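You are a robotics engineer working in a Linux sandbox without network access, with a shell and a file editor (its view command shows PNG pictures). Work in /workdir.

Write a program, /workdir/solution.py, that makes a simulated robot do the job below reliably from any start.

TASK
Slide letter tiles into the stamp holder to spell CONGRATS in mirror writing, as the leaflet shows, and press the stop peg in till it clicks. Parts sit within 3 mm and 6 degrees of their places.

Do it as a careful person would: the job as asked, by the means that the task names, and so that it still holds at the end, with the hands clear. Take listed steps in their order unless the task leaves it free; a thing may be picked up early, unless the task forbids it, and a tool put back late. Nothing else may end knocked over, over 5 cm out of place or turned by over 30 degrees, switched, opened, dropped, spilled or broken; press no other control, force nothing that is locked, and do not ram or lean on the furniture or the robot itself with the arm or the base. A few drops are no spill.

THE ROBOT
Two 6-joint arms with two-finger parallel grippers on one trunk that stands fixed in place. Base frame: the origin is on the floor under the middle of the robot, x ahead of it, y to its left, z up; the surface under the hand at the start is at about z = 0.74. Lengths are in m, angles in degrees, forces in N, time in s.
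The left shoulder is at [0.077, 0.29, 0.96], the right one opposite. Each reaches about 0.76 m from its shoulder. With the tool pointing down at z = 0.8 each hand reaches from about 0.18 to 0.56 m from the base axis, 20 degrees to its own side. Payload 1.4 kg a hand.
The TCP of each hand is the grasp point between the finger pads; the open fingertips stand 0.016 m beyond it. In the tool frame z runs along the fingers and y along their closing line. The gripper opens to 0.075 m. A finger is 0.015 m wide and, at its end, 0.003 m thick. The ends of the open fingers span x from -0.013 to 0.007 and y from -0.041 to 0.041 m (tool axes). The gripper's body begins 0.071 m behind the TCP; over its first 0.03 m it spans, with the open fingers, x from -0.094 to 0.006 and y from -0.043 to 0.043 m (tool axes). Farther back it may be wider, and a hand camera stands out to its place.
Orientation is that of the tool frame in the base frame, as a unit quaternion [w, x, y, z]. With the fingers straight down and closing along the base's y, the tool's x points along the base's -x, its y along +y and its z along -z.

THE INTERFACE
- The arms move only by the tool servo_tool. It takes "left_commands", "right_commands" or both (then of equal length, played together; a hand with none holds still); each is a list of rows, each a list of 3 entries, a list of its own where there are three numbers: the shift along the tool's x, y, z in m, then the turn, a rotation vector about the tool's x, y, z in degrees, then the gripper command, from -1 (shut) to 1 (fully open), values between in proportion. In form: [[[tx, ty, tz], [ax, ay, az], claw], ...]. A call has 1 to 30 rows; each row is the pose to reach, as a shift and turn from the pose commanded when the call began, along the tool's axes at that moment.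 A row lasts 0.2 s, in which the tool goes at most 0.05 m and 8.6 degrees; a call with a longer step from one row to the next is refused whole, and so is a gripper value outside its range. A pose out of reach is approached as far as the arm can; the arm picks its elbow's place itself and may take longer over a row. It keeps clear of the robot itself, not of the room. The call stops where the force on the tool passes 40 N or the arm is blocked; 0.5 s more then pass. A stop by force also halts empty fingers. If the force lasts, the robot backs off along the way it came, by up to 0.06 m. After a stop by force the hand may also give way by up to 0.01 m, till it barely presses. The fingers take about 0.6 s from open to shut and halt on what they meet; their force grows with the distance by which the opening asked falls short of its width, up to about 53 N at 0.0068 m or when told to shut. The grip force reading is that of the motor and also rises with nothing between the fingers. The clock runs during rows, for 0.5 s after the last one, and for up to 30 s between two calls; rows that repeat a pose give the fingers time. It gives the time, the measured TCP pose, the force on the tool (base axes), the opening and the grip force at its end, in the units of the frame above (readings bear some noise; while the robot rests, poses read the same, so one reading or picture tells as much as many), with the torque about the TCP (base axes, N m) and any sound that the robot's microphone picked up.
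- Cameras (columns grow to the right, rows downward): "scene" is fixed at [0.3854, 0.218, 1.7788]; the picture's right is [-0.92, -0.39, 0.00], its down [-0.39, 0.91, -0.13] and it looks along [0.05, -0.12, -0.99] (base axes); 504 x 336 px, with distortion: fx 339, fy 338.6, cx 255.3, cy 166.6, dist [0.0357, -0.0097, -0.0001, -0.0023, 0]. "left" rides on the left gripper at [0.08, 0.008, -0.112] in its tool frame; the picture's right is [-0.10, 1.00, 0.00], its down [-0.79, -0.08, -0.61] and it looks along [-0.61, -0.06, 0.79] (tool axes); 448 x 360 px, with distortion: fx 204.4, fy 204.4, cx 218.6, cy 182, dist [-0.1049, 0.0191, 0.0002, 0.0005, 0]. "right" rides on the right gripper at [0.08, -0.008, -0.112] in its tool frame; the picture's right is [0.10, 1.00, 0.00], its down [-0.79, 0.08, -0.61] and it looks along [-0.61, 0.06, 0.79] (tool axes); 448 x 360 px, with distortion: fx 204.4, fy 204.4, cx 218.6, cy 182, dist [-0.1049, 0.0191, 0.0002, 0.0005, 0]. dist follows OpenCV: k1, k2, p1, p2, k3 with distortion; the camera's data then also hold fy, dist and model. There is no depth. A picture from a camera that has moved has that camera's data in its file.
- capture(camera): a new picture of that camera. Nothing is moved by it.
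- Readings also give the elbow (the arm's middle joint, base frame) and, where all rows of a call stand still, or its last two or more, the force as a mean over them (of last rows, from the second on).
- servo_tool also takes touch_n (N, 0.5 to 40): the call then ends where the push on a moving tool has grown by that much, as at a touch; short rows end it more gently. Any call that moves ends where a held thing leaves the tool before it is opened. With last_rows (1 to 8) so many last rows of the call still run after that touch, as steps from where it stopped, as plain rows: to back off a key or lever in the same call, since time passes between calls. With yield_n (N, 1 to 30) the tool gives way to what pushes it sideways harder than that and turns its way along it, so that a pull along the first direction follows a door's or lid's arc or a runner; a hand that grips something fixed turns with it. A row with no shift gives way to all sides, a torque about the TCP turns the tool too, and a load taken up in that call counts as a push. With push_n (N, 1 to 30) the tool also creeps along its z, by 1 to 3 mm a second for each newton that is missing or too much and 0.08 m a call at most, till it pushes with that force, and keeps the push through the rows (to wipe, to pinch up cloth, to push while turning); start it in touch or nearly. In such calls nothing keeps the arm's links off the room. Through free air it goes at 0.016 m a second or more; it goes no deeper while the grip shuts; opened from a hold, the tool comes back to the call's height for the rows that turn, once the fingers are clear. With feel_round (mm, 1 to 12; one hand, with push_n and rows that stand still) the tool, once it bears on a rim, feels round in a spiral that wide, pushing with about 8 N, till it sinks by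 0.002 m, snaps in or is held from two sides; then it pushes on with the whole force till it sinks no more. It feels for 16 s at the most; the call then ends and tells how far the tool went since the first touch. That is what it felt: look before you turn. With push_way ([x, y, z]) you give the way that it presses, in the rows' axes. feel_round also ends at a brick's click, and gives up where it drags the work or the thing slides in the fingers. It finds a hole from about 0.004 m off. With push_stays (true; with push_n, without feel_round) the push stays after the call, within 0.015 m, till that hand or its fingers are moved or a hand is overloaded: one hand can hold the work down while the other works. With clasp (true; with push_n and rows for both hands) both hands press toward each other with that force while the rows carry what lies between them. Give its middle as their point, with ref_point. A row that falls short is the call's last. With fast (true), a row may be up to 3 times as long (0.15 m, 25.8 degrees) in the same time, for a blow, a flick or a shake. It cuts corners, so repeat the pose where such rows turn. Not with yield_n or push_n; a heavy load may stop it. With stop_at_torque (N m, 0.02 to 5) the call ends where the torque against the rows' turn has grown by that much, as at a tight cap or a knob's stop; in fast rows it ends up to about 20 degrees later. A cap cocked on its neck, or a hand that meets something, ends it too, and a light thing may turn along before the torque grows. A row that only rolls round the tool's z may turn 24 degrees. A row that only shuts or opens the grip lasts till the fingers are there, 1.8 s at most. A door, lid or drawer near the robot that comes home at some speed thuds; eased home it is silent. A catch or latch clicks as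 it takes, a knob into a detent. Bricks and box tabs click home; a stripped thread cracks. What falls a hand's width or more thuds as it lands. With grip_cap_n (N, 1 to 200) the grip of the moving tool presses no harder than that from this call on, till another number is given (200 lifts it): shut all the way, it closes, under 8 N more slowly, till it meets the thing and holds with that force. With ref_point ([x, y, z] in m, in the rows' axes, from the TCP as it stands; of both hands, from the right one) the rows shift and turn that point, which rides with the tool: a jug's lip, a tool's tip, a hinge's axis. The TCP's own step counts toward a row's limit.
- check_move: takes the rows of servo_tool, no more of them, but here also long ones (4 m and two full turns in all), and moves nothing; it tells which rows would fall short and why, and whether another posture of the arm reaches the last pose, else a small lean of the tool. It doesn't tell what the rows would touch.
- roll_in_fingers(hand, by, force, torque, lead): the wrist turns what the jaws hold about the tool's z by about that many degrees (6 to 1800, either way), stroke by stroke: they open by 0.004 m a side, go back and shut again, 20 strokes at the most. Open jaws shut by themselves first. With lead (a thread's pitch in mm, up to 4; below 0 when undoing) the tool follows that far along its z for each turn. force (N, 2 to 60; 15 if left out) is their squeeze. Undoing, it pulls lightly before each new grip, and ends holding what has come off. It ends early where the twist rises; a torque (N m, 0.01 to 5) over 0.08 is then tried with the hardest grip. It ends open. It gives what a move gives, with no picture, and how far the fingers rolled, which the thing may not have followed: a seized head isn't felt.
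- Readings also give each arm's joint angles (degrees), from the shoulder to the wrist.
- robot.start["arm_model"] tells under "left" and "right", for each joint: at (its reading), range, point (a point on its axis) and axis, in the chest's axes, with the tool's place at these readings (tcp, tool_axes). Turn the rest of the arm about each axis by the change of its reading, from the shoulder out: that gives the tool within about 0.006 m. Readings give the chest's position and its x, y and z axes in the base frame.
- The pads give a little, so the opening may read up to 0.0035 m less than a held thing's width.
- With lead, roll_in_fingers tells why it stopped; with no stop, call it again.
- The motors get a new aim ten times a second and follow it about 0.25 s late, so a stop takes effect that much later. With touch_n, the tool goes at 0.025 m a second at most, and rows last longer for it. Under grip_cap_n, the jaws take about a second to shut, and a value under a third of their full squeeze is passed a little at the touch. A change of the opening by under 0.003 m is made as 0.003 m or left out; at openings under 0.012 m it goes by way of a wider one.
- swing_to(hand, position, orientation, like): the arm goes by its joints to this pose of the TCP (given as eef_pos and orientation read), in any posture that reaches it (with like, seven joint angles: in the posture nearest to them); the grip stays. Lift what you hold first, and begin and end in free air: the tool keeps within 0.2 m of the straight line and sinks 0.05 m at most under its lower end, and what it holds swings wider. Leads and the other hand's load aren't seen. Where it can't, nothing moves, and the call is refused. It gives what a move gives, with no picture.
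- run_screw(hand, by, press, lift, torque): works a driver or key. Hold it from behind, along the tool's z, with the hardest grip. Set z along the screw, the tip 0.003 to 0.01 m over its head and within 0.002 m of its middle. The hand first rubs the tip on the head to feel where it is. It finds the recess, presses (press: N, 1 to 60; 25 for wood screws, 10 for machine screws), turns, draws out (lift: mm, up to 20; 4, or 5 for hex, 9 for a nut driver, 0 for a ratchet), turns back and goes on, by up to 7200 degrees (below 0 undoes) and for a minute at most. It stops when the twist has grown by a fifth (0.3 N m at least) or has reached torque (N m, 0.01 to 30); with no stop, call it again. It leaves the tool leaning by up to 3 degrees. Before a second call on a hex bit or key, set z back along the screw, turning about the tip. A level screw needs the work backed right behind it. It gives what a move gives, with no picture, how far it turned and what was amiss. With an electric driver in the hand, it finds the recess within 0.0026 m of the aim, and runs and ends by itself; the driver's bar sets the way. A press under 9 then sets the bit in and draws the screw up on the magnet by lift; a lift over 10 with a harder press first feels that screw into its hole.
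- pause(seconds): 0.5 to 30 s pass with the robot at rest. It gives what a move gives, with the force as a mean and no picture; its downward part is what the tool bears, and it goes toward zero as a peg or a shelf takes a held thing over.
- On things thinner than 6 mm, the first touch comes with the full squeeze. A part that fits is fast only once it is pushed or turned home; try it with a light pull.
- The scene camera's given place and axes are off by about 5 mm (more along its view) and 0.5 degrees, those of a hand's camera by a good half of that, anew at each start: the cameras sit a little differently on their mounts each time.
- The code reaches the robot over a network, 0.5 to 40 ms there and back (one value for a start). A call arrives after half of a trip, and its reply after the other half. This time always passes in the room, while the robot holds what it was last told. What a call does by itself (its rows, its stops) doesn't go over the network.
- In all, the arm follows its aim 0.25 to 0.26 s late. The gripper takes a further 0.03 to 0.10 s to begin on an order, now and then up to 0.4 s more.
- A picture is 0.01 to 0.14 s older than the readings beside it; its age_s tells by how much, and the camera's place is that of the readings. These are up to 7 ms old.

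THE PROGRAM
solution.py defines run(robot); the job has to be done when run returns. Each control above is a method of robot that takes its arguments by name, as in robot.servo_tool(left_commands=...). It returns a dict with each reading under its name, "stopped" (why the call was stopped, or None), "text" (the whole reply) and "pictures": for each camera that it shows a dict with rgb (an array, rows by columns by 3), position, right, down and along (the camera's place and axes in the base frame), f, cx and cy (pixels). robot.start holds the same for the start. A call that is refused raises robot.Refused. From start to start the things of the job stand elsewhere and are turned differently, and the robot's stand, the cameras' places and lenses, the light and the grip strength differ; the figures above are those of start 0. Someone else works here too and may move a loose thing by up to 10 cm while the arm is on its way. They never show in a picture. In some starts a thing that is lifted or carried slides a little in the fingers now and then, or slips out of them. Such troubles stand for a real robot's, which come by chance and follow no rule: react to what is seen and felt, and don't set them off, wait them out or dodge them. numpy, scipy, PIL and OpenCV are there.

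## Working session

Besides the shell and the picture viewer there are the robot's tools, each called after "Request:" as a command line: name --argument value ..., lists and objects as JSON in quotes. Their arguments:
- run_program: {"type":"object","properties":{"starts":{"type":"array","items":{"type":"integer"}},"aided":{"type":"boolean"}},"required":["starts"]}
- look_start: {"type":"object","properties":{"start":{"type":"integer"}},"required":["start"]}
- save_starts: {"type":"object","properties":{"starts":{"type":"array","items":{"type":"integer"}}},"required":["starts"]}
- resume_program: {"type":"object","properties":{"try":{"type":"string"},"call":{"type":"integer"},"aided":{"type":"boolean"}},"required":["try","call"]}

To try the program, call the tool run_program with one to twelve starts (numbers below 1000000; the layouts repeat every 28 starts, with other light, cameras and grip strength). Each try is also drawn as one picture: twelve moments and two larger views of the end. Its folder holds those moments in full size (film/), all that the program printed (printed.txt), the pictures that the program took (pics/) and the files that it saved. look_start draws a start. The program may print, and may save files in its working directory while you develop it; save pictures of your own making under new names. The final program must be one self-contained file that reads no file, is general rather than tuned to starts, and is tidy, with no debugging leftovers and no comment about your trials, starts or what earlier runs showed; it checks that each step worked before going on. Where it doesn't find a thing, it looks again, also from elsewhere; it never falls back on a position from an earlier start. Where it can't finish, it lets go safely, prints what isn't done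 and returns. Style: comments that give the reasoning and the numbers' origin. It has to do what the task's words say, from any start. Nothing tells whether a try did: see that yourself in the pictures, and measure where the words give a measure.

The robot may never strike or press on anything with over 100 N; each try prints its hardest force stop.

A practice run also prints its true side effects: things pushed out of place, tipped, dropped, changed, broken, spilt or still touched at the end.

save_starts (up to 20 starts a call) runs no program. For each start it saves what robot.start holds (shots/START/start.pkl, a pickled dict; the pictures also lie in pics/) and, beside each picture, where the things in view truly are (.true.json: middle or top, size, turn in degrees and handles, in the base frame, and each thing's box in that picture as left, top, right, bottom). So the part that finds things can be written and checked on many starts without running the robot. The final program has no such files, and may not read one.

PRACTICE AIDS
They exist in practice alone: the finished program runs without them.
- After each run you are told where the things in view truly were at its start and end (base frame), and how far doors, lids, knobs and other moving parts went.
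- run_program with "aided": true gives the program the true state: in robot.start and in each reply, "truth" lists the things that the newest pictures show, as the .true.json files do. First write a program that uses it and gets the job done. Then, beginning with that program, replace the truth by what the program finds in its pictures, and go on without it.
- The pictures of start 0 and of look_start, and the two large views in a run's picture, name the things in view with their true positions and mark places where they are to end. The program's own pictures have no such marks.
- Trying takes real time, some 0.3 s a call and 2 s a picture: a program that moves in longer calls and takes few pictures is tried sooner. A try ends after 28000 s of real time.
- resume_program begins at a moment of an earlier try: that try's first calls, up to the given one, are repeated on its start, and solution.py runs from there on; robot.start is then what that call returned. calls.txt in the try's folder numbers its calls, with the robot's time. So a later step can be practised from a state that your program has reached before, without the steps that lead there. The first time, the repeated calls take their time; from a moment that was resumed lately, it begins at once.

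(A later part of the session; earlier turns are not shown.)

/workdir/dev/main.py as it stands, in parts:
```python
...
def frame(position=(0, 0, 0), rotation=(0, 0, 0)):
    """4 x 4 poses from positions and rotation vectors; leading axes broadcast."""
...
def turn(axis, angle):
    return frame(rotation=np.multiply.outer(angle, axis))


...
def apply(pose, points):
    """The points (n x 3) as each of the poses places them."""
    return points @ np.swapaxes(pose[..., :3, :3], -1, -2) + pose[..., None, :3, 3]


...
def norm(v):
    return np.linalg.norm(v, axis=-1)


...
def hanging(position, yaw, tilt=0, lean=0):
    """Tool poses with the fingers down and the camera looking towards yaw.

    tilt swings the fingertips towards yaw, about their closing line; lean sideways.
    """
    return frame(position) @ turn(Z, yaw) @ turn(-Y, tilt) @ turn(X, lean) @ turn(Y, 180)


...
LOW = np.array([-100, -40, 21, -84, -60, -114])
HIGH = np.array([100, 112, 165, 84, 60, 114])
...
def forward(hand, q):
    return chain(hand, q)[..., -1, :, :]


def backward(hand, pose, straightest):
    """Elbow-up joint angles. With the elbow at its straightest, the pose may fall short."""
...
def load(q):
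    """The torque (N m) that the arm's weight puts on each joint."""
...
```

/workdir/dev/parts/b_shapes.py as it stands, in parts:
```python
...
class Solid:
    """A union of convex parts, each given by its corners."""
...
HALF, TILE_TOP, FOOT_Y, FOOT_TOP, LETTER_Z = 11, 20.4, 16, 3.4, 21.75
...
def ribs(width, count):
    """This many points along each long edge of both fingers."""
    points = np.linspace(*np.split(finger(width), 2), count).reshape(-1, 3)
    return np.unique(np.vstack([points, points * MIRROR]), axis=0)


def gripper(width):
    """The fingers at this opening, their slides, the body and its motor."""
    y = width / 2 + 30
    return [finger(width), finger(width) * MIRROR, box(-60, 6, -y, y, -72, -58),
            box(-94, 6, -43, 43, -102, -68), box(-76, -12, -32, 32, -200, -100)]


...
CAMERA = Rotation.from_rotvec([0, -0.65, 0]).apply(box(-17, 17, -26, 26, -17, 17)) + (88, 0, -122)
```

```bash
cd /workdir; cat dev/parts/a_geom.py | sed -n 55,200p; grep -n "def drag" -A62 dev/parts/g_job.py
```

```text
def norm(v):
    return np.linalg.norm(v, axis=-1)


def unit(v):
    return v / np.maximum(norm(v), 1e-9)[..., None]


inv = np.linalg.inv


def hanging(position, yaw, tilt=0, lean=0):
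    """Tool poses with the fingers down and the camera looking towards yaw.

    tilt swings the fingertips towards yaw, about their closing line; lean sideways.
    """
    return frame(position) @ turn(Z, yaw) @ turn(-Y, tilt) @ turn(X, lean) @ turn(Y, 180)


# ----------------------------------------------------------------------- kinematics

# The chain of robot.start["arm_model"], restated with all joints at zero: turntable,
# shoulder, elbow, wrist pitch, wrist yaw, roll. The limits leave room for friction.
SIDE = {"left": 1, "right": -1}
LINKS = np.array([(0, 0, 0), (20, 0, 0), (0, 0, 264), (-60, 0, 245), (0, 0, 74), (0, 0, 0)])
AXES = np.array([Z, Y, Y, Y, X, Z])
TCP = np.array([44, 0, 166.3])
LOW = np.array([-100, -40, 21, -84, -60, -114])
HIGH = np.array([100, 112, 165, 84, 60, 114])
# Rough masses (kg) and mass centres of the links. Only their proportions count: what
# a given load does to a joint is learned on the way.
MASSES = np.array([0, 1.5, 1.0, 0.45, 0.4, 0.7])
CENTRES = np.array([(0, 0, 0), (0, 0, 132), (-30, 0, 122), (0, 0, 52), (0, 0, 0), (5, 0, 60)])


def shoulder(hand):
    return np.array([60, 300 * SIDE[hand], 220.0])


def chain(hand, q):
    """The frames of the six joints and of the tool."""
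    frames = [frame(shoulder(hand))]
    for link, axis, angle in zip(LINKS, AXES, np.moveaxis(q, -1, 0)):
        frames.append(frames[-1] @ frame(link, np.multiply.outer(angle, axis)))
    return np.stack(frames[1:] + [frames[-1] @ frame(TCP)], -3)


def forward(hand, q):
    return chain(hand, q)[..., -1, :, :]


def backward(hand, pose, straightest):
    """Elbow-up joint angles. With the elbow at its straightest, the pose may fall short."""
    wrist = pose[..., :3, 3] - pose[..., :3, :3] @ TCP - shoulder(hand)
    table = np.degrees(np.arctan2(wrist[..., 1], wrist[..., 0]))
    m = turn(-Z, table) @ pose
    pitch = np.arctan2(m[..., 0, 2], m[..., 2, 2]) % (2 * np.pi)
    out = norm(wrist[..., :2]) - LINKS[1, 0] - LINKS[4, 2] * np.sin(pitch)
    up = wrist[..., 2] - LINKS[4, 2] * np.cos(pitch)
    upper, fore = norm(LINKS[2:4])
    crank = np.arctan2(-LINKS[3, 0], LINKS[3, 2])
    bend = np.arccos(np.clip((out**2 + up**2 - upper**2 - fore**2) / (2 * upper * fore), -1, 1))
    bend = np.maximum(bend, np.radians(straightest) - crank)
    lift = np.arctan2(out, up) - np.arctan2(fore * np.sin(bend), upper + fore * np.cos(bend))
    elbow = bend + crank
    yaw, roll = -np.arcsin(np.clip(m[..., 1, 2], -1, 1)), np.arctan2(m[..., 1, 0], m[..., 1, 1])
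    return np.stack([table, *np.degrees([lift, elbow, pitch - lift - elbow, yaw, roll])], -1)


def slack(q):
    """How far the joint nearest to its limit is from it."""
    return np.minimum(q - LOW, HIGH - q).min(-1)


def load(q):
    """The torque (N m) that the arm's weight puts on each joint."""
    frames = chain("left", q)[..., :6, :3, :]
    centres = np.einsum("...jab,jb->...ja", frames[..., :3], CENTRES) + frames[..., 3]
    moment = np.flip(np.cumsum(np.flip(MASSES[:, None] * centres, -2), -2), -2)
    moment -= np.cumsum(MASSES[::-1])[::-1, None] * frames[..., 3]
    return np.einsum("...ja,...jab,jb->...j", np.cross(moment, -9.81e-3 * Z), frames[..., :3], AXES)


def jacobian(hand, q, point):
    """How a frame fixed to the tool moves, in its own axes, per degree of each joint."""
    poses = forward(hand, q + np.vstack([np.zeros(6), 0.01 * np.eye(6)])) @ point
    return twist(inv(poses[0]) @ poses[1:]).T / 0.01


def room(position):
    return 1000 * np.array(position) - TABLE


def read_joints(hand, reply):
    """The joint angles read to 0.1 degrees only, so the finer TCP reading is blended in."""
    j, s = reply[hand + "_joint angles"], -SIDE[hand]
    q = np.array([s * j[0], j[1], j[3], j[4], s * (j[5] - 90), s * j[6]])
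    tool = forward(hand, q)
    moves = tool[:3, :3] @ jacobian(hand, q, np.eye(4))[:3]
    miss = room(reply[hand + "_eef_pos"]) - tool[:3, 3]
    return q + moves.T @ np.linalg.solve(moves @ moves.T + 3 * np.eye(3), miss)


267:    def drag(self, name):
268-        """Drag a tile by its top. Pressed near its rear edge, it does not tip."""
269-        world, way = self.world, self.plan.way_in(name)
270-        spot = world.pose(name)[:3, 3] + LETTER_Z * Z - 8 * unit(way)
271-        choice = self.plan.poise(name, spot, way)
272-        if not choice:  # it may have been misread, so it is sought anew
273-            del world.places[name]
274-            self.lost[name] = len(self.views), self.plan.ground()
275-            raise Trouble(f"{name} is out of reach")
276-        hand, tool = choice
277-        arm, back = self.use(hand), inv(world.pose(name))
278-        arm.opening = WIDE  # shut fingers would hide it
279-        hover = back @ raised(tool, HOVER)
280-        self.approach(arm, name, hover, back @ tool @ BACK, apply(back, spot[None])[0], 0)
281-        tool = raised(world.pose(name) @ hover, -HOVER)
282-        q = world.joints(hand, tool)
283-        # Under 4 N, the joints' friction could lift the fingers off it.
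284-        flex = self.flex(arm, TIP * Z, 2 * unit(way) - 4 * Z)
285-        arm.follow(np.vstack([np.linspace(arm.q, q, 5), np.linspace(q, q + flex, 12),
286-                              self.plan.line(hand, q, frame(way) @ tool, 4) + flex]))
287-        self.rise(arm, 40)
288-        self.lose(name, frame(way) @ world.pose(name))
289-        arm.grip(WIDE)
290-        self.snap(arm)
291-
292-    def put_down(self, arm, name, pose):
293-        """Lower a held thing onto a pose in the room, and leave it there."""
294-        world = self.world
295-        self.glide(arm, raised(pose, -3) @ inv(world.local(name)), 5)
296-        now = world.pose(name, self.tool(arm))
297-        arm.grip(NARROW)
298-        world.put(name, frame((*now[:2, 3], pose[2, 3]), heading(now) * Z), flat(2, 2))
299-        self.rise(arm)
300-
301-    def stand_down(self, arm, name):
302-        """Stand a held tile where the next grip can seat it."""
303-        pose = self.plan.stopover(arm.hand, name)
304-        self.travel(arm, raised(pose, 25) @ inv(self.world.local(name)))
305-        self.snap(arm)
306-        if self.plan.room_at(pose[None, :3, 3], [name])[0] > 26:  # nothing has turned up there
307-            self.put_down(arm, name, pose)
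308-            self.confirm(arm, name)
309-
310-    def seat(self, name):
311-        """Bring a held thing over its seat and put it in."""
312-        world, arm = self.world, self.use(self.world.carrier(name))
313-        costs = self.plan.seating(arm.hand, name, inv(world.local(name))[None], 0)
314-        if np.isinf(costs).all() or (self.fumbles >= 2 and name != "peg"):  # not with this grip
315-            return self.put_back(arm, name) if name == "peg" else self.stand_down(arm, name)
316-        seat = self.plan.seats(name)[costs.argmin()]
317-
318-        def goal(z, x=0):
319-            return world.pose("holder") @ frame((x, 0, z)) @ seat
320-
321-        def tool(z, x=0):
322-            return goal(z, x) @ inv(world.local(name))
323-
324-        # It is lined up 4 mm above the hole's rim, or the bay's walls. The knob passes
325-        # the last tile by under 2 mm, so it comes down a little farther off.
326-        above, aside, tolerance = ((PIN + 4, 4, PEG_TOLERANCE) if name == "peg"
327-                                   else (8, 0, TILE_TOLERANCE))
328-        self.travel(arm, tool(above + 22, aside))
329-        self.confirm(arm, "holder", name)
```

```bash
cd /workdir; sed -n 1,150p dev/parts/b_shapes.py
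```

```text
# --------------------------------------------------------------------------- shapes
# All sizes were measured in calibrated close-ups. Each thing's origin is the middle of
# its underside.


def combinations(*ranges):
    return np.array(list(itertools.product(*ranges)), float).T


def box(x0, x1, y0, y1, z0, z1):
    return combinations((x0, x1), (y0, y1), (z0, z1)).T


def level(outline, z):
    return np.array([(x, y, z) for x, y in outline], float)


def prism(outline, z0, z1):
    return np.vstack([level(outline, z0), level(outline, z1)])


def arc(x, y, rx, ry, start=0, end=360):
    angles = np.radians(np.linspace(start, end, round(abs(end - start) / 22.5) + 1))
    return [(x + rx * np.cos(a), y + ry * np.sin(a)) for a in angles]


def bevelled(x, y):
    """A rectangle's closed outline, with 1 mm off its corners."""
    side = [(x, 1 - y), (x, y - 1), (x - 1, y), (1 - x, y)]
    return side + [(-a, -b) for a, b in side] + side[:1]


def wires(outline, z0, z1):
    """All edges of the prism over a closed outline."""
    low, high = level(outline, z0), level(outline, z1)
    return [low, high, *zip(low[1:], high[1:])]


def pieces(lines, length):
    """Cut polylines into pieces of about this length; gives their middles and spans."""
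    middles, spans = [], []
    for a, b in (pair for line in lines for pair in zip(line, line[1:])):
        a, span = np.array(a, float), np.subtract(b, a)
        n = max(1, round(norm(span) / length))
        middles += [a + span * (i + 0.5) / n for i in range(n)]
        spans += [span / n] * n
    return np.array(middles), np.array(spans)


class Solid:
    """A union of convex parts, each given by its corners."""

    def __init__(self, *parts):
        faces = [np.unique(ConvexHull(part).equations.round(5), axis=0) for part in parts]
        self.corners = np.vstack(parts)
        self.faces = np.vstack(faces)
        self.firsts = np.cumsum([0] + [len(f) for f in faces[:-1]])

    def heights(self, points):
        return points @ self.faces[:, :3].T + self.faces[:, 3]

    def distance(self, points):
        """Negative inside; outside never more than the true distance."""
        batches = np.array_split(points.reshape(-1, 3), points.size // 9000 + 1)  # to spare memory
        gaps = [np.maximum.reduceat(self.heights(p), self.firsts, -1).min(-1) for p in batches]
        return np.concatenate(gaps).reshape(points.shape[:-1])

    def entry(self, eye, points, swell=0.0):
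        """Where the rays from the eye (0) through the points (1) enter; inf if never."""
        a, b = self.heights(eye) - swell, self.heights(points) - swell
        t = a / np.where(a == b, -1e-9, a - b)
        enter = np.maximum.reduceat(np.where(a > b, t, -np.inf), self.firsts, -1)
        leave = np.minimum.reduceat(np.where(a > b, np.inf, t), self.firsts, -1)
        return np.where((enter < leave) & (leave > 0), enter, np.inf).min(-1)


# A tile is a pink cube on a foot that stands out along y, with a dark letter on top.
HALF, TILE_TOP, FOOT_Y, FOOT_TOP, LETTER_Z = 11, 20.4, 16, 3.4, 21.75
BODY, FOOT = bevelled(HALF, HALF), bevelled(HALF, FOOT_Y)
TILE_EDGES = pieces(wires(BODY, 0.3, TILE_TOP) + wires(FOOT, 0.3, FOOT_TOP), 5)
TILE_RIM = pieces([level(BODY, TILE_TOP)], 5)
TILE = Solid(np.vstack([prism(BODY, 0.3, TILE_TOP), TILE_RIM[0]]), prism(FOOT, 0.3, FOOT_TOP))
# The middle lines of the letters, mirrored as on the tiles, upright along y. E and Y
# are spare tiles: they are known so as not to be taken for others.
STROKE = 2.6
HALF_S = [(-5.4, 5.3), (-3, 7.1), (0, 7.6), (3.2, 7.1), (5.8, 5), (6.2, 2.6), (4.2, 0.5), (0, 0)]
GLYPHS = {
    "S": [HALF_S, [(-x, -y) for x, y in HALF_S]],
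    "T": [[(-6.6, 7.4), (6.6, 7.4)], [(0, 7.4), (0, -7.4)]],
    "A": [[(-7, -7.4), (-0.4, 7.4), (0.4, 7.4), (7, -7.4)], [(-5, -3.3), (5, -3.3)]],
    "R": [[(5.3, -7.4), (5.3, 7.5), *arc(-1.5, 3.6, 4.2, 3.9, 90, 270), (5.3, -0.3)],
          [(-1, -1), (-6, -7.4)]],
    "G": [[*arc(0.3, 0, 6.7, 7.5, 135, -178), (-0.2, -0.3)]],
    "N": [[(-6, 7.4), (-6, -7.4)], [(-5.3, -7.4), (5.3, 7.4)], [(6, 7.4), (6, -7.4)]],
    "O": [arc(0, 0, 6.7, 7.5)],
    "C": [arc(-0.3, 0, 6.7, 7.5, -135, 135)],
    "E": [[(-5, 7.5), (5.3, 7.5), (5.3, -7.5), (-5, -7.5)], [(5.3, 0), (-3.3, 0)]],
    "Y": [[(-6.3, 7.4), (0, -0.5), (6.3, 7.4)], [(0, -0.5), (0, -7.4)]],
}
GLYPH_LINES = {letter: pieces([level(line, LETTER_Z) for line in lines], 3)
               for letter, lines in GLYPHS.items()}
REVERSIBLE = "SNO"  # these look the same upside down
WORD = "CONGRATS"[::-1]  # the leaflet's order: the S goes in first, to the closed end

# The holder is a T slot along x, closed at -x. At +x its lips are cut away, which leaves
# a flared bay for loading, with the peg's hole in its floor.
END, FLANK, FLOOR, WALL_TOP, LIP_TOP = 111, 29, 14, 18.1, 21
STOP, SLOT, LIP_END, THROAT, MOUTH, HOLE = -101.2, 11.7, 73.1, 16.4, 18.5, 87.1
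LIP = [(STOP, SLOT), (67.6, SLOT), (LIP_END, 14.5), (LIP_END, FLANK), (-END, FLANK)]
WALL = [(LIP_END, FLANK), (LIP_END, THROAT), (END, MOUTH), (END, FLANK), (LIP_END, FLANK)]
MIRROR = np.array([1, -1, 1])
HALF_PARTS = [prism(LIP, WALL_TOP, LIP_TOP), prism(WALL, 0, WALL_TOP),
              box(-END, LIP_END, THROAT, FLANK, 0, WALL_TOP)]
HALF_LINES = [level([(STOP, 0), *LIP, (-END, 0)], LIP_TOP), level(LIP[:2], WALL_TOP),
              level(WALL, WALL_TOP), level([*WALL[1:3], (END, 0)], FLOOR),
              level([(-END, 0), (-END, FLANK), (END, FLANK), (END, 0)], 0),
              level([(STOP, 0), (STOP, SLOT)], FLOOR), prism([(END, MOUTH)], FLOOR, WALL_TOP),
              prism([(END, FLANK)], 0, WALL_TOP), prism([(-END, FLANK)], 0, LIP_TOP)]
HOLDER = Solid(box(-END, END, -FLANK, FLANK, 0, FLOOR), box(-END, STOP, -FLANK, FLANK, 0, LIP_TOP),
               *HALF_PARTS, *(part * MIRROR for part in HALF_PARTS))
HOLDER_EDGES = pieces([*HALF_LINES, *(line * MIRROR for line in HALF_LINES),
                       level(arc(HOLE, 0, 5.5, 5.5), FLOOR)], 9)

PLACES = {name: -90 + 21.9 * i for i, name in enumerate(WORD)}  # shoulder to shoulder
ROW = Solid(box(-END, END, -HALF, HALF, FLOOR, FLOOR + TILE_TOP))  # the room for tiles

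# The peg is a teal knob on a pin; it stands in a wooden block as high as the holder's floor.
PIN, KNOB, PEG_TOP = 8, 11, 29
PEG = Solid(prism(arc(0, 0, KNOB, KNOB), PIN, PEG_TOP), prism(arc(0, 0, 4, 4), 0, PIN))
PEG_EDGES = pieces(wires(arc(0, 0, KNOB, KNOB), PIN, PEG_TOP), 6)
BLOCK = Solid(prism(arc(0, 0, 29, 29), 0, FLOOR))  # 40 mm square, turned any way

SOLIDS = {"holder": HOLDER, "peg": PEG, **dict.fromkeys(GLYPHS, TILE)}
EDGES = {"holder": HOLDER_EDGES, "peg": PEG_EDGES, **dict.fromkeys(GLYPHS, TILE_EDGES)}

CORE = combinations((-7, 0, 7), (-7, 0, 7), (11, 17)).T  # well inside a tile, and the knob too

PINCH = 14 * Z  # about where the jaws hold a thing
TIP = 16  # the fingertips stand this far beyond the TCP
FULL_WIDTH = 75


def finger(width):
    """A wedge that thickens outwards and away from the camera, in tool axes."""
    y = width / 2
    return np.vstack([box(-4, 6, y, y + 3, TIP, TIP), box(-55, 6, y, y + 28, -60, -60)])


def ribs(width, count):
    """This many points along each long edge of both fingers."""
```

```bash
cd /workdir/dev; cat > t80.py <<'E'
import sys; sys.path.insert(0,'/workdir/dev')
from main import *
hand='left'
hs=Solid(*gripper(0),CAMERA)
for elbow in (23,21,16):
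  print('elbow',elbow)
  for yaw in (0,90,180,270):
    out=[]
    for ang in range(30,91,5):
        best=0
        # pitch of the tool about the arm's plane, then roll about the fingers
        base=hanging((0,0,0),0,ang,0)@turn(Z,yaw)
        corners=apply(base,ribs(0,2)); low=corners[:,2]<corners[:,2].min()+.5
        base=frame(-corners[low].mean(0))@base
        for r in range(600,820,2):
            t=frame((60+r,300,LETTER_Z))@base
            q=backward(hand,t,elbow)
            f=forward(hand,q)
            if norm(f[:3,3]-t[:3,3])<.5 and (q[[0,1,3,4,5]]>LOW[[0,1,3,4,5]]).all() and (q[[0,1,3,4,5]]<HIGH[[0,1,3,4,5]]).all(): best=r
        z=apply(frame((0,0,LETTER_Z))@base,hs.corners)[:,2].min()
        out.append(f"{ang}:{best}/{z:.0f}")
    print(yaw,' '.join(out))
E
python t80.py; sed -n 150,175p parts/b_shapes.py; python - <<'E'
import pickle,glob
s=pickle.load(open(sorted(glob.glob('/workdir/shots/*/start.pkl'))[0],'rb'))
for j in s['arm_model']['left']['joints'] if isinstance(s['arm_model']['left'],dict) and 'joints' in s['arm_model']['left'] else [s['arm_model']['left']]: print(j)
E
```

```text
elbow 23
0 30:616/22 35:638/22 40:660/22 45:680/22 50:698/22 55:716/16 60:730/1 65:744/-14 70:754/-29 75:762/-44 80:768/-58 85:770/-71 90:730/-84
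90 30:658/22 35:676/22 40:694/22 45:712/22 50:726/22 55:738/22 60:748/22 65:756/21 70:760/13 75:686/9 80:688/8 85:688/8 90:686/7
180 30:0/22 35:0/22 40:0/22 45:0/18 50:0/7 55:0/-4 60:0/-8 65:0/-10 70:0/-12 75:0/-14 80:0/-15 85:0/-16 90:0/-17
270 30:658/22 35:676/22 40:694/22 45:712/22 50:726/22 55:738/22 60:748/22 65:756/21 70:760/13 75:686/9 80:688/8 85:688/8 90:686/7
elbow 21
0 30:618/22 35:640/22 40:660/22 45:680/22 50:698/22 55:716/16 60:730/1 65:744/-14 70:754/-29 75:762/-44 80:768/-58 85:770/-71 90:732/-84
90 30:658/22 35:678/22 40:696/22 45:712/22 50:726/22 55:738/22 60:748/22 65:756/21 70:762/13 75:686/9 80:688/8 85:688/8 90:686/7
180 30:0/22 35:0/22 40:0/22 45:0/18 50:0/7 55:0/-4 60:0/-8 65:0/-10 70:0/-12 75:0/-14 80:0/-15 85:0/-16 90:0/-17
270 30:658/22 35:678/22 40:696/22 45:712/22 50:726/22 55:738/22 60:748/22 65:756/21 70:762/13 75:686/9 80:688/8 85:688/8 90:686/7
elbow 16
0 30:618/22 35:640/22 40:662/22 45:682/22 50:700/22 55:716/16 60:732/1 65:744/-14 70:756/-29 75:764/-44 80:768/-58 85:770/-71 90:732/-84
90 30:658/22 35:678/22 40:696/22 45:712/22 50:728/22 55:740/22 60:750/22 65:758/21 70:762/13 75:686/9 80:688/8 85:688/8 90:686/7
180 30:0/22 35:0/22 40:0/22 45:0/18 50:0/7 55:0/-4 60:0/-8 65:0/-10 70:0/-12 75:0/-14 80:0/-15 85:0/-16 90:0/-17
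270 30:658/22 35:678/22 40:696/22 45:712/22 50:728/22 55:740/22 60:750/22 65:758/21 70:762/13 75:686/9 80:688/8 85:688/8 90:686/7
    """This many points along each long edge of both fingers."""
    points = np.linspace(*np.split(finger(width), 2), count).reshape(-1, 3)
    return np.unique(np.vstack([points, points * MIRROR]), axis=0)


def gripper(width):
    """The fingers at this opening, their slides, the body and its motor."""
    y = width / 2 + 30
    return [finger(width), finger(width) * MIRROR, box(-60, 6, -y, y, -72, -58),
            box(-94, 6, -43, 43, -102, -68), box(-76, -12, -32, 32, -200, -100)]


# The plate that the arms stand on overhangs the table and hides what lies near it.
PLATE = Solid(box(-200, 182, -600, 600, 60, 107))
CAMERA = Rotation.from_rotvec([0, -0.65, 0]).apply(box(-17, 17, -26, 26, -17, 17)) + (88, 0, -122)


{'at': [30.76, 14.93, 0.0, 91.46, 73.58, 89.27, 29.87], 'range': [[-148.0, 173.0], [-88.0, 118.0], [0.0, 0.0], [2.0, 175.0], [-88.0, 88.0], [2.0, 178.0], [-118.0, 118.0]], 'point': [[0.06, 0.3, -0.0409], [0.0772, 0.2898, 0.0], [0.0772, 0.2898, 0.0], [0.1356, 0.255, 0.2551], [0.3521, 0.1261, 0.2435], [0.3861, 0.1059, 0.1695], [0.352, 0.1257, 0.1342]], 'axis': [[0.0, 0.0, -1.0], [0.5114, 0.8594, 0.0], [0.0, 0.0, 0.0], [0.5114, 0.8594, 0.0], [0.5114, 0.8594, 0.0], [0.8594, -0.5114, 0.0006], [0.006, 0.0112, 0.9999]], 'slides': [False, False, False, False, False, False, False], 'tcp': [0.3072, 0.1249, 0.0035], 'tool_axes': [[-0.9999, 0.0155, 0.0058], [0.0154, 0.9998, -0.0113], [-0.006, -0.0112, -0.9999]]}
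```

```bash
cd /workdir; sed -n 1,266p dev/parts/g_job.py
```

```text
# -------------------------------------------------------------------------- the job

# Views for the left hand (x, y, z, yaw, tilt, lean); the right one's mirror them. They keep
# high and near the robot, and turn the wrist every way, which brings out the arm's errors.
SURVEY = [(270, 190, 160, 0, -5, 0), (330, 170, 130, 70, 5, -15), (400, 130, 125, -5, 18, 0),
          (400, 60, 115, 60, 0, -22), (410, -10, 115, -115, 0, 22), (310, 80, 110, -30, -20, 0),
          (290, -30, 150, -75, 5, 5), (400, -50, 150, -30, 15, -15)]
SUBSETS = [list(some) for n in range(1, 5) for some in itertools.combinations(range(6), n)]
LEAST_STEP = np.array([0.15, 0.45, 0.45, 0.45, 0.45, 0.45])  # of a joint that breaks loose
# How closely a thing is lined up over its seat (x, y, z and the turns about them): half
# of the play that the pin has in its hole, or a tile's foot between the bay's walls.
PEG_TOLERANCE, TILE_TOLERANCE = (0.8, 0.8, 2, 1.5, 1.5, 10), (2, 0.7, 2, 1.5, 1.5, 1.5)


class Job:
    def __init__(self, robot):
        self.robot, self.world = robot, World(robot.start)
        self.plan = Planner(self.world)
        self.arms = {hand: Arm(robot, hand) for hand in SIDE}
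        self.picture, self.views = None, []
        self.done, self.lost, self.taken_from = set(), {}, {}
        self.holder_lost, self.upset, self.jammed = True, False, None
        self.home, self.draws, self.fumbles = None, 0, 0

    # ---- moving

    def tool(self, arm):
        return self.world.tool(arm.hand, arm.q, arm.aim)

    def glide(self, arm, tool, step=10):
        arm.follow(self.plan.line(arm.hand, arm.q, tool, step))

    def rise(self, arm, height=28):
        self.glide(arm, raised(self.tool(arm), height))

    def travel(self, arm, tool):
        arm.follow(self.plan.route(arm.hand, arm.q, tool, max(arm.width, arm.opening)))

    def fold(self, arm, q):
        """Go straight by the joints; only for ways high above the table."""
        arm.follow(np.linspace(arm.q, q, int(np.abs(q - arm.q).max() / 5) + 3)[1:])

    def park(self, arm):
        """Fold an arm up over its own foot, out of the other's way."""
        if not arm.parked:
            q = np.array([10.0 * SIDE[arm.hand], -15, 85, 80, 0, 0])
            if self.plan.wall:
                self.travel(arm, self.world.tool(arm.hand, q))
            else:
                self.fold(arm, q)
            arm.swing(q)
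            arm.parked = True

    def use(self, hand):
        self.park(self.arms["left" if hand == "right" else "right"])
        return self.arms[hand]

    def settle(self, arm, goal, point, tolerance):
        """Nudge a frame that rides on the tool to the goal; tells whether it was there already.

        The joints stick and slip, so only those few are moved that help the most.
        """
        for nudges in range(8):
            miss = twist(inv(self.tool(arm) @ point) @ goal) / tolerance
            if np.abs(miss).max() < 1:
                break
            moves = jacobian(arm.hand, arm.q, point) / np.reshape(tolerance, (6, 1))
            steps = np.zeros((len(SUBSETS), 6))
            for step, some in zip(steps, SUBSETS):
                best = np.linalg.lstsq(moves[:, some], miss, rcond=None)[0]
                step[some] = np.sign(best) * np.maximum(np.abs(best), LEAST_STEP[some])
            scatter = (steps != 0) @ (LEAST_STEP / 3 * norm(moves.T)) ** 2
            arm.nudge(steps[np.argmin(norm(miss - steps @ moves.T) ** 2 + scatter)])
        return nudges == 0

    def flex(self, arm, point, force):
        """How far each joint's command must run ahead for a force (N) at a point of the tool."""
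        moves = self.tool(arm)[:3, :3] @ jacobian(arm.hand, arm.q, frame(point))[:3]
        return np.degrees(force @ moves) / 1000 / STIFFNESS

    # ---- looking

    def snap(self, arm):
        arm.rest()
        reply = self.robot.capture(camera=arm.hand)
        arm.listen(reply)
        self.picture = Picture(reply["pictures"][arm.hand], arm)
        self.views.append(View(reply["pictures"][arm.hand], arm))
        return self.world.update(self.picture)

    def confirm(self, arm, *names):
        """Take a picture, and make sure that it shows these things where they should be."""
        shares = self.snap(arm)
        for name in names:
            if shares.get(name, 0) <= SEEN:
                if name == "holder":
                    self.holder_lost = True
                elif self.world.carrier(name) != arm.hand:
                    self.lose(name, self.world.pose(name))
                raise Trouble(f"{name} is not where it should be")

    def lose(self, name, pose):
        self.plan.vacated.append(pose[:3, 3])
        self.lost[name] = len(self.views), pose[None, :2, 3]
        del self.world.places[name]

    def survey(self):
        """Look the table over with both hands, and find the holder and the wall."""
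        world, plan, pictures = self.world, self.plan, []
        if "holder" in world.places:
            believed = world.pose("holder")
            world.shake("holder", 60, 20)
        for hand, s in SIDE.items():
            arm = self.use(hand)
            arm.opening = 0
            self.park(arm)
            for view in SURVEY:  # after a failure, the views are varied
                change = min(plan.doubt, 1) * plan.random.uniform(-1, 1, 6) * (25, 25, 0, 15, 0, 0)
                x, y, z, yaw, tilt, lean = (view + change) * (1, s, 1, s, 1, s)
                self.fold(arm, backward(hand, hanging((x, y, z), yaw, tilt, lean), LOW[2]))
                self.snap(arm)
                pictures.append(self.picture)
        self.holder_lost = world.find_holder(pictures) < FOUND
        for picture in pictures:
            world.update(picture)
        plan.wall = world.find_wall(pictures, [*plan.ground(), (60, 380), (60, -380)])
        if self.holder_lost:
            raise Trouble("the holder was not found")
        if self.home is None or norm((world.pose("holder") - believed)[:3, 3]) > 20:
            self.home, self.draws = world.pose("holder"), 3

    def search(self, name):
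        """Look, view by view, at what has not been seen well since the thing went missing."""
        world, plan = self.world, self.plan
        since, around = self.lost.get(name, (0, plan.ground()))
        spots = combinations(range(135, 790, 30), range(-495, 500, 30), [10]).T
        weights = np.exp(-norm(spots[:, None, :2] - around).min(1) / 100)
        for _ in range(10):
            for view in self.views[since:]:
                tool = world.tool(view.hand, view.q, view.aim)
                weights *= 1 - plan.sight(view, tool[None], spots)[0]
            since = len(self.views)
            lenses = {view.hand: view for view in self.views}.values()
            choices = [plan.viewpoint(view, spots, weights) for view in lenses]
            _, hand, tool = max(choices, key=lambda choice: choice[0])
            arm = self.use(hand)
            self.travel(arm, tool)
            self.snap(arm)
            if not world.carrier(name) and world.find_in_holder(self.picture, name) < FOUND:
                del world.places[name]
            if world.carrier(name):
                return self.confirm(arm, name)
        self.lost[name] = since, plan.ground()
        raise Trouble(f"{name} was not found")

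    # ---- handling

    def approach(self, arm, name, hold, back, point, opening):
        """Bring the hand to a pose on a thing, from a pose farther back; both in its frame.

        The hand is aimed by this point of the thing.
        """
        world, plan = self.world, self.plan
        pose, point = world.pose(name), frame(point)
        blind = plan.blind(arm.hand, pose @ np.array([hold, back]), name).any()
        self.travel(arm, plan.overlook(arm.hand, arm.q, name) if blind else pose @ back)
        self.confirm(arm, name)
        now = world.pose(name) @ hold
        if (norm((now - pose @ hold)[:3, 3]) > 15
                or np.isinf(plan.cost(arm.hand, now[None], min(opening, NARROW), [name], 0))):
            raise Trouble(f"the way to {name} has changed")
        if opening != arm.opening:
            arm.grip(opening)
        if blind:
            self.travel(arm, world.pose(name) @ back)
        rider = inv(hold) @ point
        self.settle(arm, world.pose(name) @ back @ rider, rider, (3, 3, 8, 3, 3, 4))
        self.glide(arm, world.pose(name) @ hold, 5)
        for _ in range(3):
            self.confirm(arm, *([] if blind or not opening else [name]))
            if self.settle(arm, world.pose(name) @ point, rider, (2, 2, 1.5, 2, 2, 3)):
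                break

    def clasp(self, arm, name, hold, opening):
        """Bring the open hand down round a thing and shut it."""
        arm.opening = opening
        self.approach(arm, name, hold, raised(hold, 30), (*hold[:2, 3], 0), opening)
        arm.grip(0)

    def draw(self, goal):
        """Draw the holder along the table by its flanks."""
        world, (hand, hold) = self.world, self.plan.haul(goal)
        arm = self.use(hand)
        self.clasp(arm, "holder", hold, FULL_WIDTH)
        if abs(arm.width - 2 * FLANK) > 6:
            raise Trouble("the fingers missed the holder")
        # It weighs about 17 N. With a third of that taken off, some 5 N make it slide.
        pose, pull = world.pose("holder"), 2
        hold, way = inv(pose) @ self.tool(arm), unit((goal - pose)[:3, 3])
        left = (goal - pose)[:3, 3] @ way
        while left > 5 and pull < 13:
            q = world.joints(hand, frame(-way * max(left - 10, 0)) @ goal @ hold)
            arm.bear(q, self.flex(arm, TIP * Z, pull * way + 6 * Z), 5 * (q - arm.q))
            pose = self.tool(arm) @ inv(hold)
            before, left = left, (goal - pose)[:3, 3] @ way
            pull += left > before - 4
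        arm.relax()
        arm.grip(FULL_WIDTH)
        self.plan.vacated.extend(apply(world.pose("holder"), HOLDER.corners))
        world.put("holder", frame((*pose[:2, 3], 0), heading(pose) * Z), flat(4, 2))
        self.rise(arm, 35)
        self.confirm(arm, "holder")
        if (goal - world.pose("holder"))[:3, 3] @ way > 25:
            raise Trouble("the holder did not come all the way")

    def make_handy(self):
        """If the holder stands too far off or too near the wall, draw it to a better place."""
        self.draws -= 1
        goal = self.plan.handier()
        if goal is not None:
            self.draw(goal)
        self.draws = 0

    def restore(self):
        """Bring the holder back, since nothing may end over 50 mm from where it stood."""
        way = (self.home - self.world.pose("holder"))[:3, 3]
        if norm(way) < 40:
            return self.done.add("holder")
        for short in (0, 15, 30):
            goal = frame(-short * unit(way)) @ self.home
            if self.plan.haul(goal):
                return self.draw(goal)
        raise Trouble("the holder cannot be put back")

    def take(self, name):
        """Pick a thing up; a tile that no grip can reach is dragged nearer instead."""
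        world, plan = self.world, self.plan
        choice = plan.grip(name)
        if not choice and name == "peg":
            raise Trouble("no grip can bring the peg to its hole")
        if not choice:
            return self.drag(name)
        arm, hold = self.use(choice[0]), choice[1]
        roomy = plan.clearance((world.pose(name) @ hold)[None], WIDE + 8, skip=[name])[0] > 3
        self.clasp(arm, name, hold, WIDE if roomy else NARROW)
        pose = world.pose(name)
        if not 17 < arm.width < 26:
            self.lose(name, pose)
            raise Trouble(f"the fingers missed {name}")
        if name == "peg":  # being round, it counts as square to the jaws
            pose = pose @ turn(Z, heading(inv(pose) @ self.tool(arm) @ turn(Y, 180)))
        plan.vacated.append(pose[:3, 3])
        if world.carrier(name) == "room":
            self.taken_from[name] = pose
        # The jaws centre it and square it up, about all but their closing line.
        local = inv(self.tool(arm)) @ pose
        local[1, 3] = 0
        local = local @ frame(rotation=np.degrees(np.cross(local[1, :3], np.round(local[1, :3]))))
        blind = plan.blind(arm.hand, self.tool(arm)[None], name)[0]
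        world.put(name, local, np.full(6, 0.4), arm.hand)
        world.shake(name, 3 if blind else 1, 0.5)
        self.fumbles = 0
        self.rise(arm)
        if not blind:
            self.confirm(arm, name)
```

```bash
cd /workdir; cat dev/parts/f_arm.py; grep -n "def joints" -A22 dev/parts/d_world.py; cat dev/wrap.py
```

```text
# --------------------------------------------------------------------------- motion

# N m per degree by which a joint's command leads it, from force readings under strain.
STIFFNESS = np.array([1.4, 1.4, 1.4, 0.175, 0.175, 0.175])


class Arm:
    """Drives one arm by its joints, making up for their friction."""

    def __init__(self, robot, hand):
        self.robot, self.hand, self.clicked = robot, hand, False
        self.note(robot.start)
        self.aim, self.opening, self.parked = self.q, FULL_WIDTH, False
        self.extra = np.zeros(6)

    def note(self, reply):
        self.reply, self.q = reply, read_joints(self.hand, reply)
        self.width = 1000 * reply[self.hand + "_grip_width"]
        self.listen(reply)

    def listen(self, reply):
        self.clicked |= any(sound in str(reply.get("heard")) for sound in ("click", "snap"))

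    def rest(self):
        """Wait till the arm has stopped swinging; stretched out, it may take seconds."""
        for _ in range(10):
            before = self.q
            self.note(self.robot.pause(seconds=0.5))
            if np.abs(self.q - before).max() < 0.15:
                break

    def swing(self, q):
        """Go to these joint angles. Unlike rows, this does not build on the last command."""
        tool, s = forward(self.hand, q), -SIDE[self.hand]
        with contextlib.suppress(self.robot.Refused):  # then the arm stays as it is
            self.note(self.robot.swing_to(
                hand=self.hand, position=((tool[:3, 3] + TABLE) / 1000).tolist(),
                orientation=np.roll(Rotation.from_matrix(tool[:3, :3]).as_quat(), 1).tolist(),
                like=np.array([s * q[0], q[1], 0, q[2], q[3], s * q[4] + 90, s * q[5]]).tolist()))
            self.aim = q

    def send(self, aims):
        """Command these joint angles, a row each, or more where a step is too long for one."""
        rows = [self.aim]
        for aim in np.clip(aims, LOW - 3, HIGH + 3):
            step = twist(inv(forward(self.hand, rows[-1])) @ forward(self.hand, aim))
            count = int(max(norm(step[:3]) / 40, norm(step[3:]) / 7.5)) + 1
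            rows.extend(np.linspace(rows[-1], aim, count + 1)[1:])
        claw = 2 * self.opening / FULL_WIDTH - 1
        for first in range(1, len(rows), 30):
            some = np.array(rows[first:first + 30])
            steps = twist(inv(forward(self.hand, self.aim)) @ forward(self.hand, some))
            commands = [[(step[:3] / 1000).tolist(), step[3:].tolist(), claw] for step in steps]
            try:
                self.note(self.robot.servo_tool(**{self.hand + "_commands": commands}))
            except self.robot.Refused as refusal:
                raise Trouble(str(refusal)) from None
            self.aim, self.parked = some[-1], False
            if self.reply["stopped"]:
                self.aim = self.q
                raise Trouble(self.reply["stopped"])
            if "out of reach" in self.reply["text"]:
                self.swing(self.q)  # so that the command is known again
                if norm((forward(self.hand, some[-1]) - forward(self.hand, self.q))[:3, 3]) > 25:
                    raise Trouble(f"the {self.hand} hand fell short")
                return self.send(np.reshape(rows[first + 30:], (-1, 6)))

    def lead(self, q, way):
        """How far ahead a joint's command must be as it moves this way (-1 to 1).

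        The shoulder's friction grows with its load; it and the elbow also sag a little.
        """
        lag = np.array([0.36, 0.41, 0.95, 0.8, 0.75, 0.82]) + 0.11 * load(q) * (0, 1, 0, 0, 0, 0)
        return way * lag - (0, 0.25, 0.15, 0, 0, 0)

    def follow(self, path):
        """Move through these joint angles and come to rest.

        Stretched out, the arm swings with a period of about four rows; taking the mean
        over as many leaves it still.
        """
        path = np.vstack([[self.q] * 3, path, [path[-1]] * 3])
        path = np.lib.stride_tricks.sliding_window_view(path, 4, 0).mean(-1)
        way = np.clip(np.diff(path, axis=0, prepend=self.q[None]) / 0.02, -1, 1)
        aims = path + self.lead(path, way)
        self.send(np.vstack([aims, aims[-1]]))

    def nudge(self, step):
        """Move some joints a little; the others stay. Each learns from its shortfall."""
        way, before = np.sign(step), self.q
        loose = self.q + self.lead(self.q, way) + way * self.extra
        self.send(np.where(way, loose + np.outer((0.25, 0.5, 0.75, 1, 1), step), self.aim))
        self.extra = np.clip(self.extra + way * (before + step - self.q) / 2, -0.7, 0.7)

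    def bear(self, q, flex, way):
        """Strain against something that holds the joints near q; they are to give this way."""
        aim = q + flex + self.lead(q, np.clip(way, -1, 1))
        self.send([*np.linspace(self.aim, aim, 4)[1:], aim])

    def thrust(self, q, flex, force):
        """Bear with this force for a moment, given the flex per newton, and ease off to 5 N.

        Left to stand, so long a lead of the command would count as the arm being blocked.
        """
        forces = np.interp(range(1, 13), (0, 5, 8, 12), (5, force, force, 5))
        self.send(q + np.outer(forces, flex) + self.lead(q, np.clip(10 * flex, -1, 1)))

    def relax(self):
        """Take the strain out of the joints."""
        self.send([*np.linspace(self.aim, self.q, 6)[1:], self.q])

    def grip(self, opening):
        self.opening = opening
        self.send([self.aim] * 2)


122:    def joints(self, hand, tool):
123-        """What the joints read when the tool truly has this pose."""
124-        offset = self.x[self.slot[hand, "offset"]]
125-        true = backward(hand, inv(self.base(hand)) @ tool, LOW[2] + max(offset[2], -4))
126-        return true - self.bias(hand, true - offset, 0, self.x)
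127-
128-    def lens(self, hand, x=None):
129-        """The camera's pose in the tool's frame."""
130-        return self.mounts[hand] @ self.moved((hand, "mount"), x)
131-
132-    def camera(self, picture):
133-        return self.tool(picture.hand, picture.q, picture.aim) @ self.lens(picture.hand)
134-
135-    def in_camera(self, picture, x):
136-        """The poses of all things in the camera's frame, for one state or many."""
137-        tool = self.tool(picture.hand, picture.q, picture.aim, x)
138-        back = inv(tool @ self.lens(picture.hand, x))
139-        return {name: back @ self.pose(name, tool, x) for name in self.places
140-                if self.carrier(name) in ("room", "holder", picture.hand)}
141-
142-    def linearise(self, picture, points):
143-        """For each thing's points: their pixels, and how these change with the state."""
144-        free = np.flatnonzero(self.cov.diagonal())

# ======== development wrapper: logs everything, never steers
import pickle as _pk, copy as _cp, time as _tm, traceback as _tb, sys as _sys
np.set_printoptions(suppress=True, precision=1, linewidth=200)
_LOG = []; _OUT = open('trace.txt', 'w')
def _say(*a): print(*a, file=_OUT, flush=True)
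def _truths(tr):
    T = {}
    for t in tr or ():
        n = t['name']; n = n[7].upper() if 'tile' in n else {'stamp holder': 'holder', 'teal stop peg': 'peg'}.get(n, n)
        if n: T[n] = (np.array(t['centre']) * 1e3 - TABLE, t.get('yaw', 0), t.get('tilt', 0), t.get('foot_top_z', [0])[0] * 1e3 - 740)
    return T
class _Robot:
    def __init__(s, r): s.r = r; s.start = r.start; s.Refused = r.Refused; s.n = 0; s.T = {}; s.T0 = {}; s.data = None
    def __getattr__(s, k):
        def f(**kw):
            s.n += 1; r = getattr(s.r, k)(**kw)
            if k == 'capture': s.T.update(_truths(r.get('truth'))); s.T0 = {**s.T, **s.T0}; s.data = r['pictures'][kw['camera']]
            else:
                extra = [l for l in r['text'].split('\n') if not l.startswith(('time', 'left_', 'right_', 'chest', 'head pan', 'left joints', 'right joints', 'stops so far'))]
                if extra: _say('  call', s.n, k, extra)
                _LOG.append(dict(n=s.n, kind=k, reply={a: b for a, b in r.items() if a not in ('pictures', 'truth')}, kw=kw))
            return r
        return f
_snap = Job.snap
def _snap2(s, arm):
    W = s.world; before = _cp.deepcopy(W.__dict__ | {'lines': None, 'tried': None}); before['cov'] = before['cov'].astype(np.float32)
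    out = _snap(s, arm); R = s.robot; f = _sys._getframe(1)
    while f.f_code.co_name in ('confirm', 'felt'): f = f.f_back
    name = f.f_locals.get('name')
    _LOG.append(dict(n=R.n, kind='snap', before=before, data=R.data, hand=arm.hand, q=arm.q, aim=arm.aim, width=arm.width, T=dict(R.T), where=f.f_code.co_name, name=name))
    msg = f'{R.n:4d} {f.f_code.co_name} {arm.hand[0]} {name or ""} w{arm.width:.1f} '
    if name in W.places and 'holder' in W.places and W.carrier(name) in ('room', 'holder', arm.hand):
        P = W.pose(name, s.tool(arm))
        msg += f'share {out.get(name, -1):.2f} h {out.get("holder", -1):.2f} '
        msg += f'inhand {twist(inv(s.tool(arm)) @ P)[:3]} ' if f.f_code.co_name == 'take' else f'est {twist(inv(W.pose("holder")) @ P)} '
        if name in R.T and 'holder' in R.T:
            h, t = R.T['holder'], R.T[name]
            msg += f'true {apply(turn(Z, -h[1]), (t[0] - h[0])[None])[0][:2]} z{t[3]:.0f} yaw{(t[1] - h[1] + 180) % 360 - 180:.0f} tilt{t[2]:.0f}'
    if f.f_code.co_name != 'survey': _say(msg, 'F', np.array(arm.reply[arm.hand + '_contact_force']), 'strain', arm.aim - arm.q)
    return out
Job.snap = _snap2
_sv = Job.survey
def _sv2(s):
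    _say('== survey [] at call', s.robot.n); _sv(s)
    _say('   wall', 0, s.plan.wall[0] * 100, s.plan.wall[1], 'missing', set(SOLIDS) - set(s.world.places))
Job.survey = _sv2
def _step(k):
    g = getattr(Job, k)
    def f(s, *a, **kw):
        _say(f'== {k} {[x for x in a if isinstance(x, str)]} at call {s.robot.n}')
        try: return g(s, *a, **kw)
        except Trouble as e: _say('!! trouble', e) if not getattr(e, 'said', 0) else 0; e.said = 1; raise
    setattr(Job, k, f)
for _k in ('take', 'seat', 'slide', 'stand_down', 'drag', 'recover', 'search', 'draw', 'press', 'put_back'):
    if hasattr(Job, _k): _step(_k)
_run = run
def run(robot):
    t0 = _tm.process_time(); R = _Robot(robot)
    try: _run(R)
    except Exception: _say(_tb.format_exc()); print(_tb.format_exc()[-600:])
    _say('end', {n: (R.T[n][0] - t[0]).round().tolist() for n, t in R.T0.items() if n not in (*WORD, 'peg') and norm(R.T[n][0] - t[0]) > 2})
    _say('cpu', round(_tm.process_time() - t0), 'calls', R.n)
    _pk.dump(dict(log=_LOG, start={k: v for k, v in robot.start.items()}), open('log.pkl', 'wb'))
```

```bash
cd /workdir; cp -r dev/parts dev/parts_046; cp dev/main.py dev/main_046.py; sed -n 1,121p dev/parts/d_world.py; ls shots | head -40 | tr '\n' ' '; cat dev/ed.py
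```

```text
# ------------------------------------------------------------- what is believed true

# How an arm's true pose differs from its readings: the usual value and the spread
# of each part, from fits to pictures taken over the whole workspace.
ARM_ERRORS = {
    "base": ((0, 0, 0, 0, -0.6, 0), (10, 3, 3, 0.3, 0.4, 0.3)),  # the arm's foot, moved and tipped
    "offset": ((0, 0, 0, 0, 0, 0), (1, 3, 3, 3, 2.5, 3)),  # the joints' zeros
    "sag": ((0, 0.045, 0.04, 0.5, 0.8, 0), (0, 0.04, 0.08, 0.3, 0.4, 0)),  # degrees per N m borne
    "play": ((0.19, 0.08, 0.06, 0.07, 0.11, 0.08), (0.08,) * 6),  # the link trails its motor
    "mount": ((0, 0, 0, 0, 0, 0), (3, 3, 3, 0.4, 0.4, 0.4)),  # the camera on the hand
    "swell": ((0, -0.4, 0, 0, 0, 0), (0.1, 0.3, 0, 0, 0, 0)),  # px by which pink and teal spread
    "rest": ((0, 0, 0, 0, 0, 0), (0.08, 0.1, 0.12, 0.15, 0.15, 0.15)),  # holds only nearby
}
# A joint stops this far short of its command (measured on slow steps).
FRICTION = np.array([0.3, 1.4, 1.1, 0.75, 0.75, 0.9])
# Where a thing truly is, 0.7 or more of its edges are found, or 0.55 in deep shadow or
# from low down. To be found among many candidate poses takes more than to be seen again.
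SEEN, FOUND = 0.5, 0.58


def flat(shift, angle):
    """The spread of a thing that lies flat on something."""
    return np.array([shift, shift, 0, 0, 0, angle], float)


class World:
    """An iterated Kalman filter over both arms' errors and all things' poses.

    A thing's pose is its last stated place, in its carrier's frame (the room, the holder
    or a hand), times a small correction that is part of the state.
    """

    def __init__(self, start):
        keys = [*itertools.product(SIDE, ARM_ERRORS), *SOLIDS]
        self.slot = {key: slice(6 * i, 6 * i + 6) for i, key in enumerate(keys)}
        self.x = np.zeros(6 * len(keys))
        self.cov = np.zeros((len(self.x),) * 2)
        self.mounts, self.last_view, self.places = {}, {}, {}
        for hand in SIDE:
            for part, (usual, spread) in ARM_ERRORS.items():
                self.x[self.slot[hand, part]] = usual
                self.loosen((hand, part), spread)
            data = start["pictures"][hand]
            axes = Rotation.from_matrix(np.transpose([data["right"], data["down"], data["along"]]))
            camera = frame(room(data["position"]), axes.as_rotvec(degrees=True))
            self.mounts[hand] = inv(forward(hand, read_joints(hand, start))) @ camera

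    def loosen(self, key, spread):
        """Add doubt: six spreads, or rows of six that each are one way of erring."""
        ways = np.diag(spread) if np.ndim(spread) == 1 else spread
        self.cov[self.slot[key], self.slot[key]] += ways.T @ ways

    def put(self, name, pose, spread, carrier="room"):
        """State a thing's place anew and forget what was known of it."""
        self.places[name] = carrier, pose
        self.x[self.slot[name]] = self.cov[self.slot[name]] = self.cov[:, self.slot[name]] = 0
        self.loosen(name, spread)

    def shake(self, name, shift, angle):
        """Allow that a thing has slid and turned: on what it lies on, or between the jaws."""
        if self.carrier(name) not in SIDE:
            return self.loosen(name, flat(shift, angle))
        # Along the line of sight only its size would tell, and that misleads by 2 mm;
        # so it is taken to slide mostly across that line.
        back = inv(self.local(name))
        normal, sight = back[:3, 1], unit((back @ self.lens(self.carrier(name)))[:3, 3] - PINCH)
        across = unit(np.cross(normal, sight))
        shifts = (shift * across, shift / 5 * np.cross(normal, across),
                  np.radians(angle) * np.cross(PINCH, normal))
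        return self.loosen(name, np.hstack([shifts, np.outer((0, 0, angle), normal)]))

    def touch(self, name, hand, q, aim, height):
        """Learn from a held thing's resting at a height; this tells how far off it is."""
        def lowest(x):
            pose = self.pose(name, self.tool(hand, q, aim, x), x)
            return apply(pose, SOLIDS[name].corners)[..., 2].min(-1) - 0.3

        slope = (lowest(self.x + 1e-3 * np.eye(len(self.x))) - lowest(self.x)) / 1e-3
        gain = self.cov @ slope / (slope @ self.cov @ slope + 0.5**2)
        self.x += gain * (height - lowest(self.x))
        self.cov -= np.outer(gain, slope @ self.cov)

    def loaded(self):
        return [name for name in self.places if self.carrier(name) == "holder"]

    def held(self, hand):
        return next((name for name in self.places if self.carrier(name) == hand), None)

    def carrier(self, name):
        return self.places[name][0] if name in self.places else None

    def moved(self, key, x=None):
        x = (self.x if x is None else x)[..., self.slot[key]]
        return frame(x[..., :3], x[..., 3:])

    def local(self, name, x=None):
        """A thing's pose in its carrier's frame."""
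        return self.places[name][1] @ self.moved(name, x)

    def pose(self, name, tool=None, x=None):
        """A thing's pose in the room; for a held thing, give the tool's."""
        carrier, pose = self.carrier(name), self.local(name, x)
        if carrier == "holder":
            return self.pose("holder", x=x) @ pose
        return pose if carrier == "room" else tool @ pose

    def bias(self, hand, q, trail, x):
        """True minus read joint angles; trail (-1 to 1) is the side the play lies on."""
        offset, sag, play, rest = (x[..., self.slot[hand, part]]
                                   for part in ("offset", "sag", "play", "rest"))
        return offset + sag * load(q) + play * trail + rest

    def base(self, hand, x=None):
        return frame(shoulder(hand)) @ self.moved((hand, "base"), x) @ frame(-shoulder(hand))

    def tool(self, hand, q, aim=None, x=None):
        """The tool's true pose when the joints read q and are commanded to aim."""
        trail = 0 if aim is None else np.clip((q - aim) / FRICTION, -1, 1)
        true = q + self.bias(hand, q, trail, self.x if x is None else x)
        return self.base(hand, x) @ forward(hand, true)

0 1 10 11 12 13 14 15 16 17 18 19 2 20 21 22 23 24 25 26 27 28 29 3 30 31 4 5 6 7 8 9 def sub(p,a,b):
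    s=open(p).read(); assert a in s,(p,a); open(p,'w').write(s.replace(a,b,1))
def between(p,a,b,new):
    s=open(p).read(); i=s.index(a); j=s.index(b,i) if b else len(s); open(p,'w').write(s[:i]+new+s[j:])
A,B,C,D,E,F,G=('/workdir/dev/parts/%s.py'%n for n in 'a_geom b_shapes c_picture d_world e_plan f_arm g_job'.split())
```

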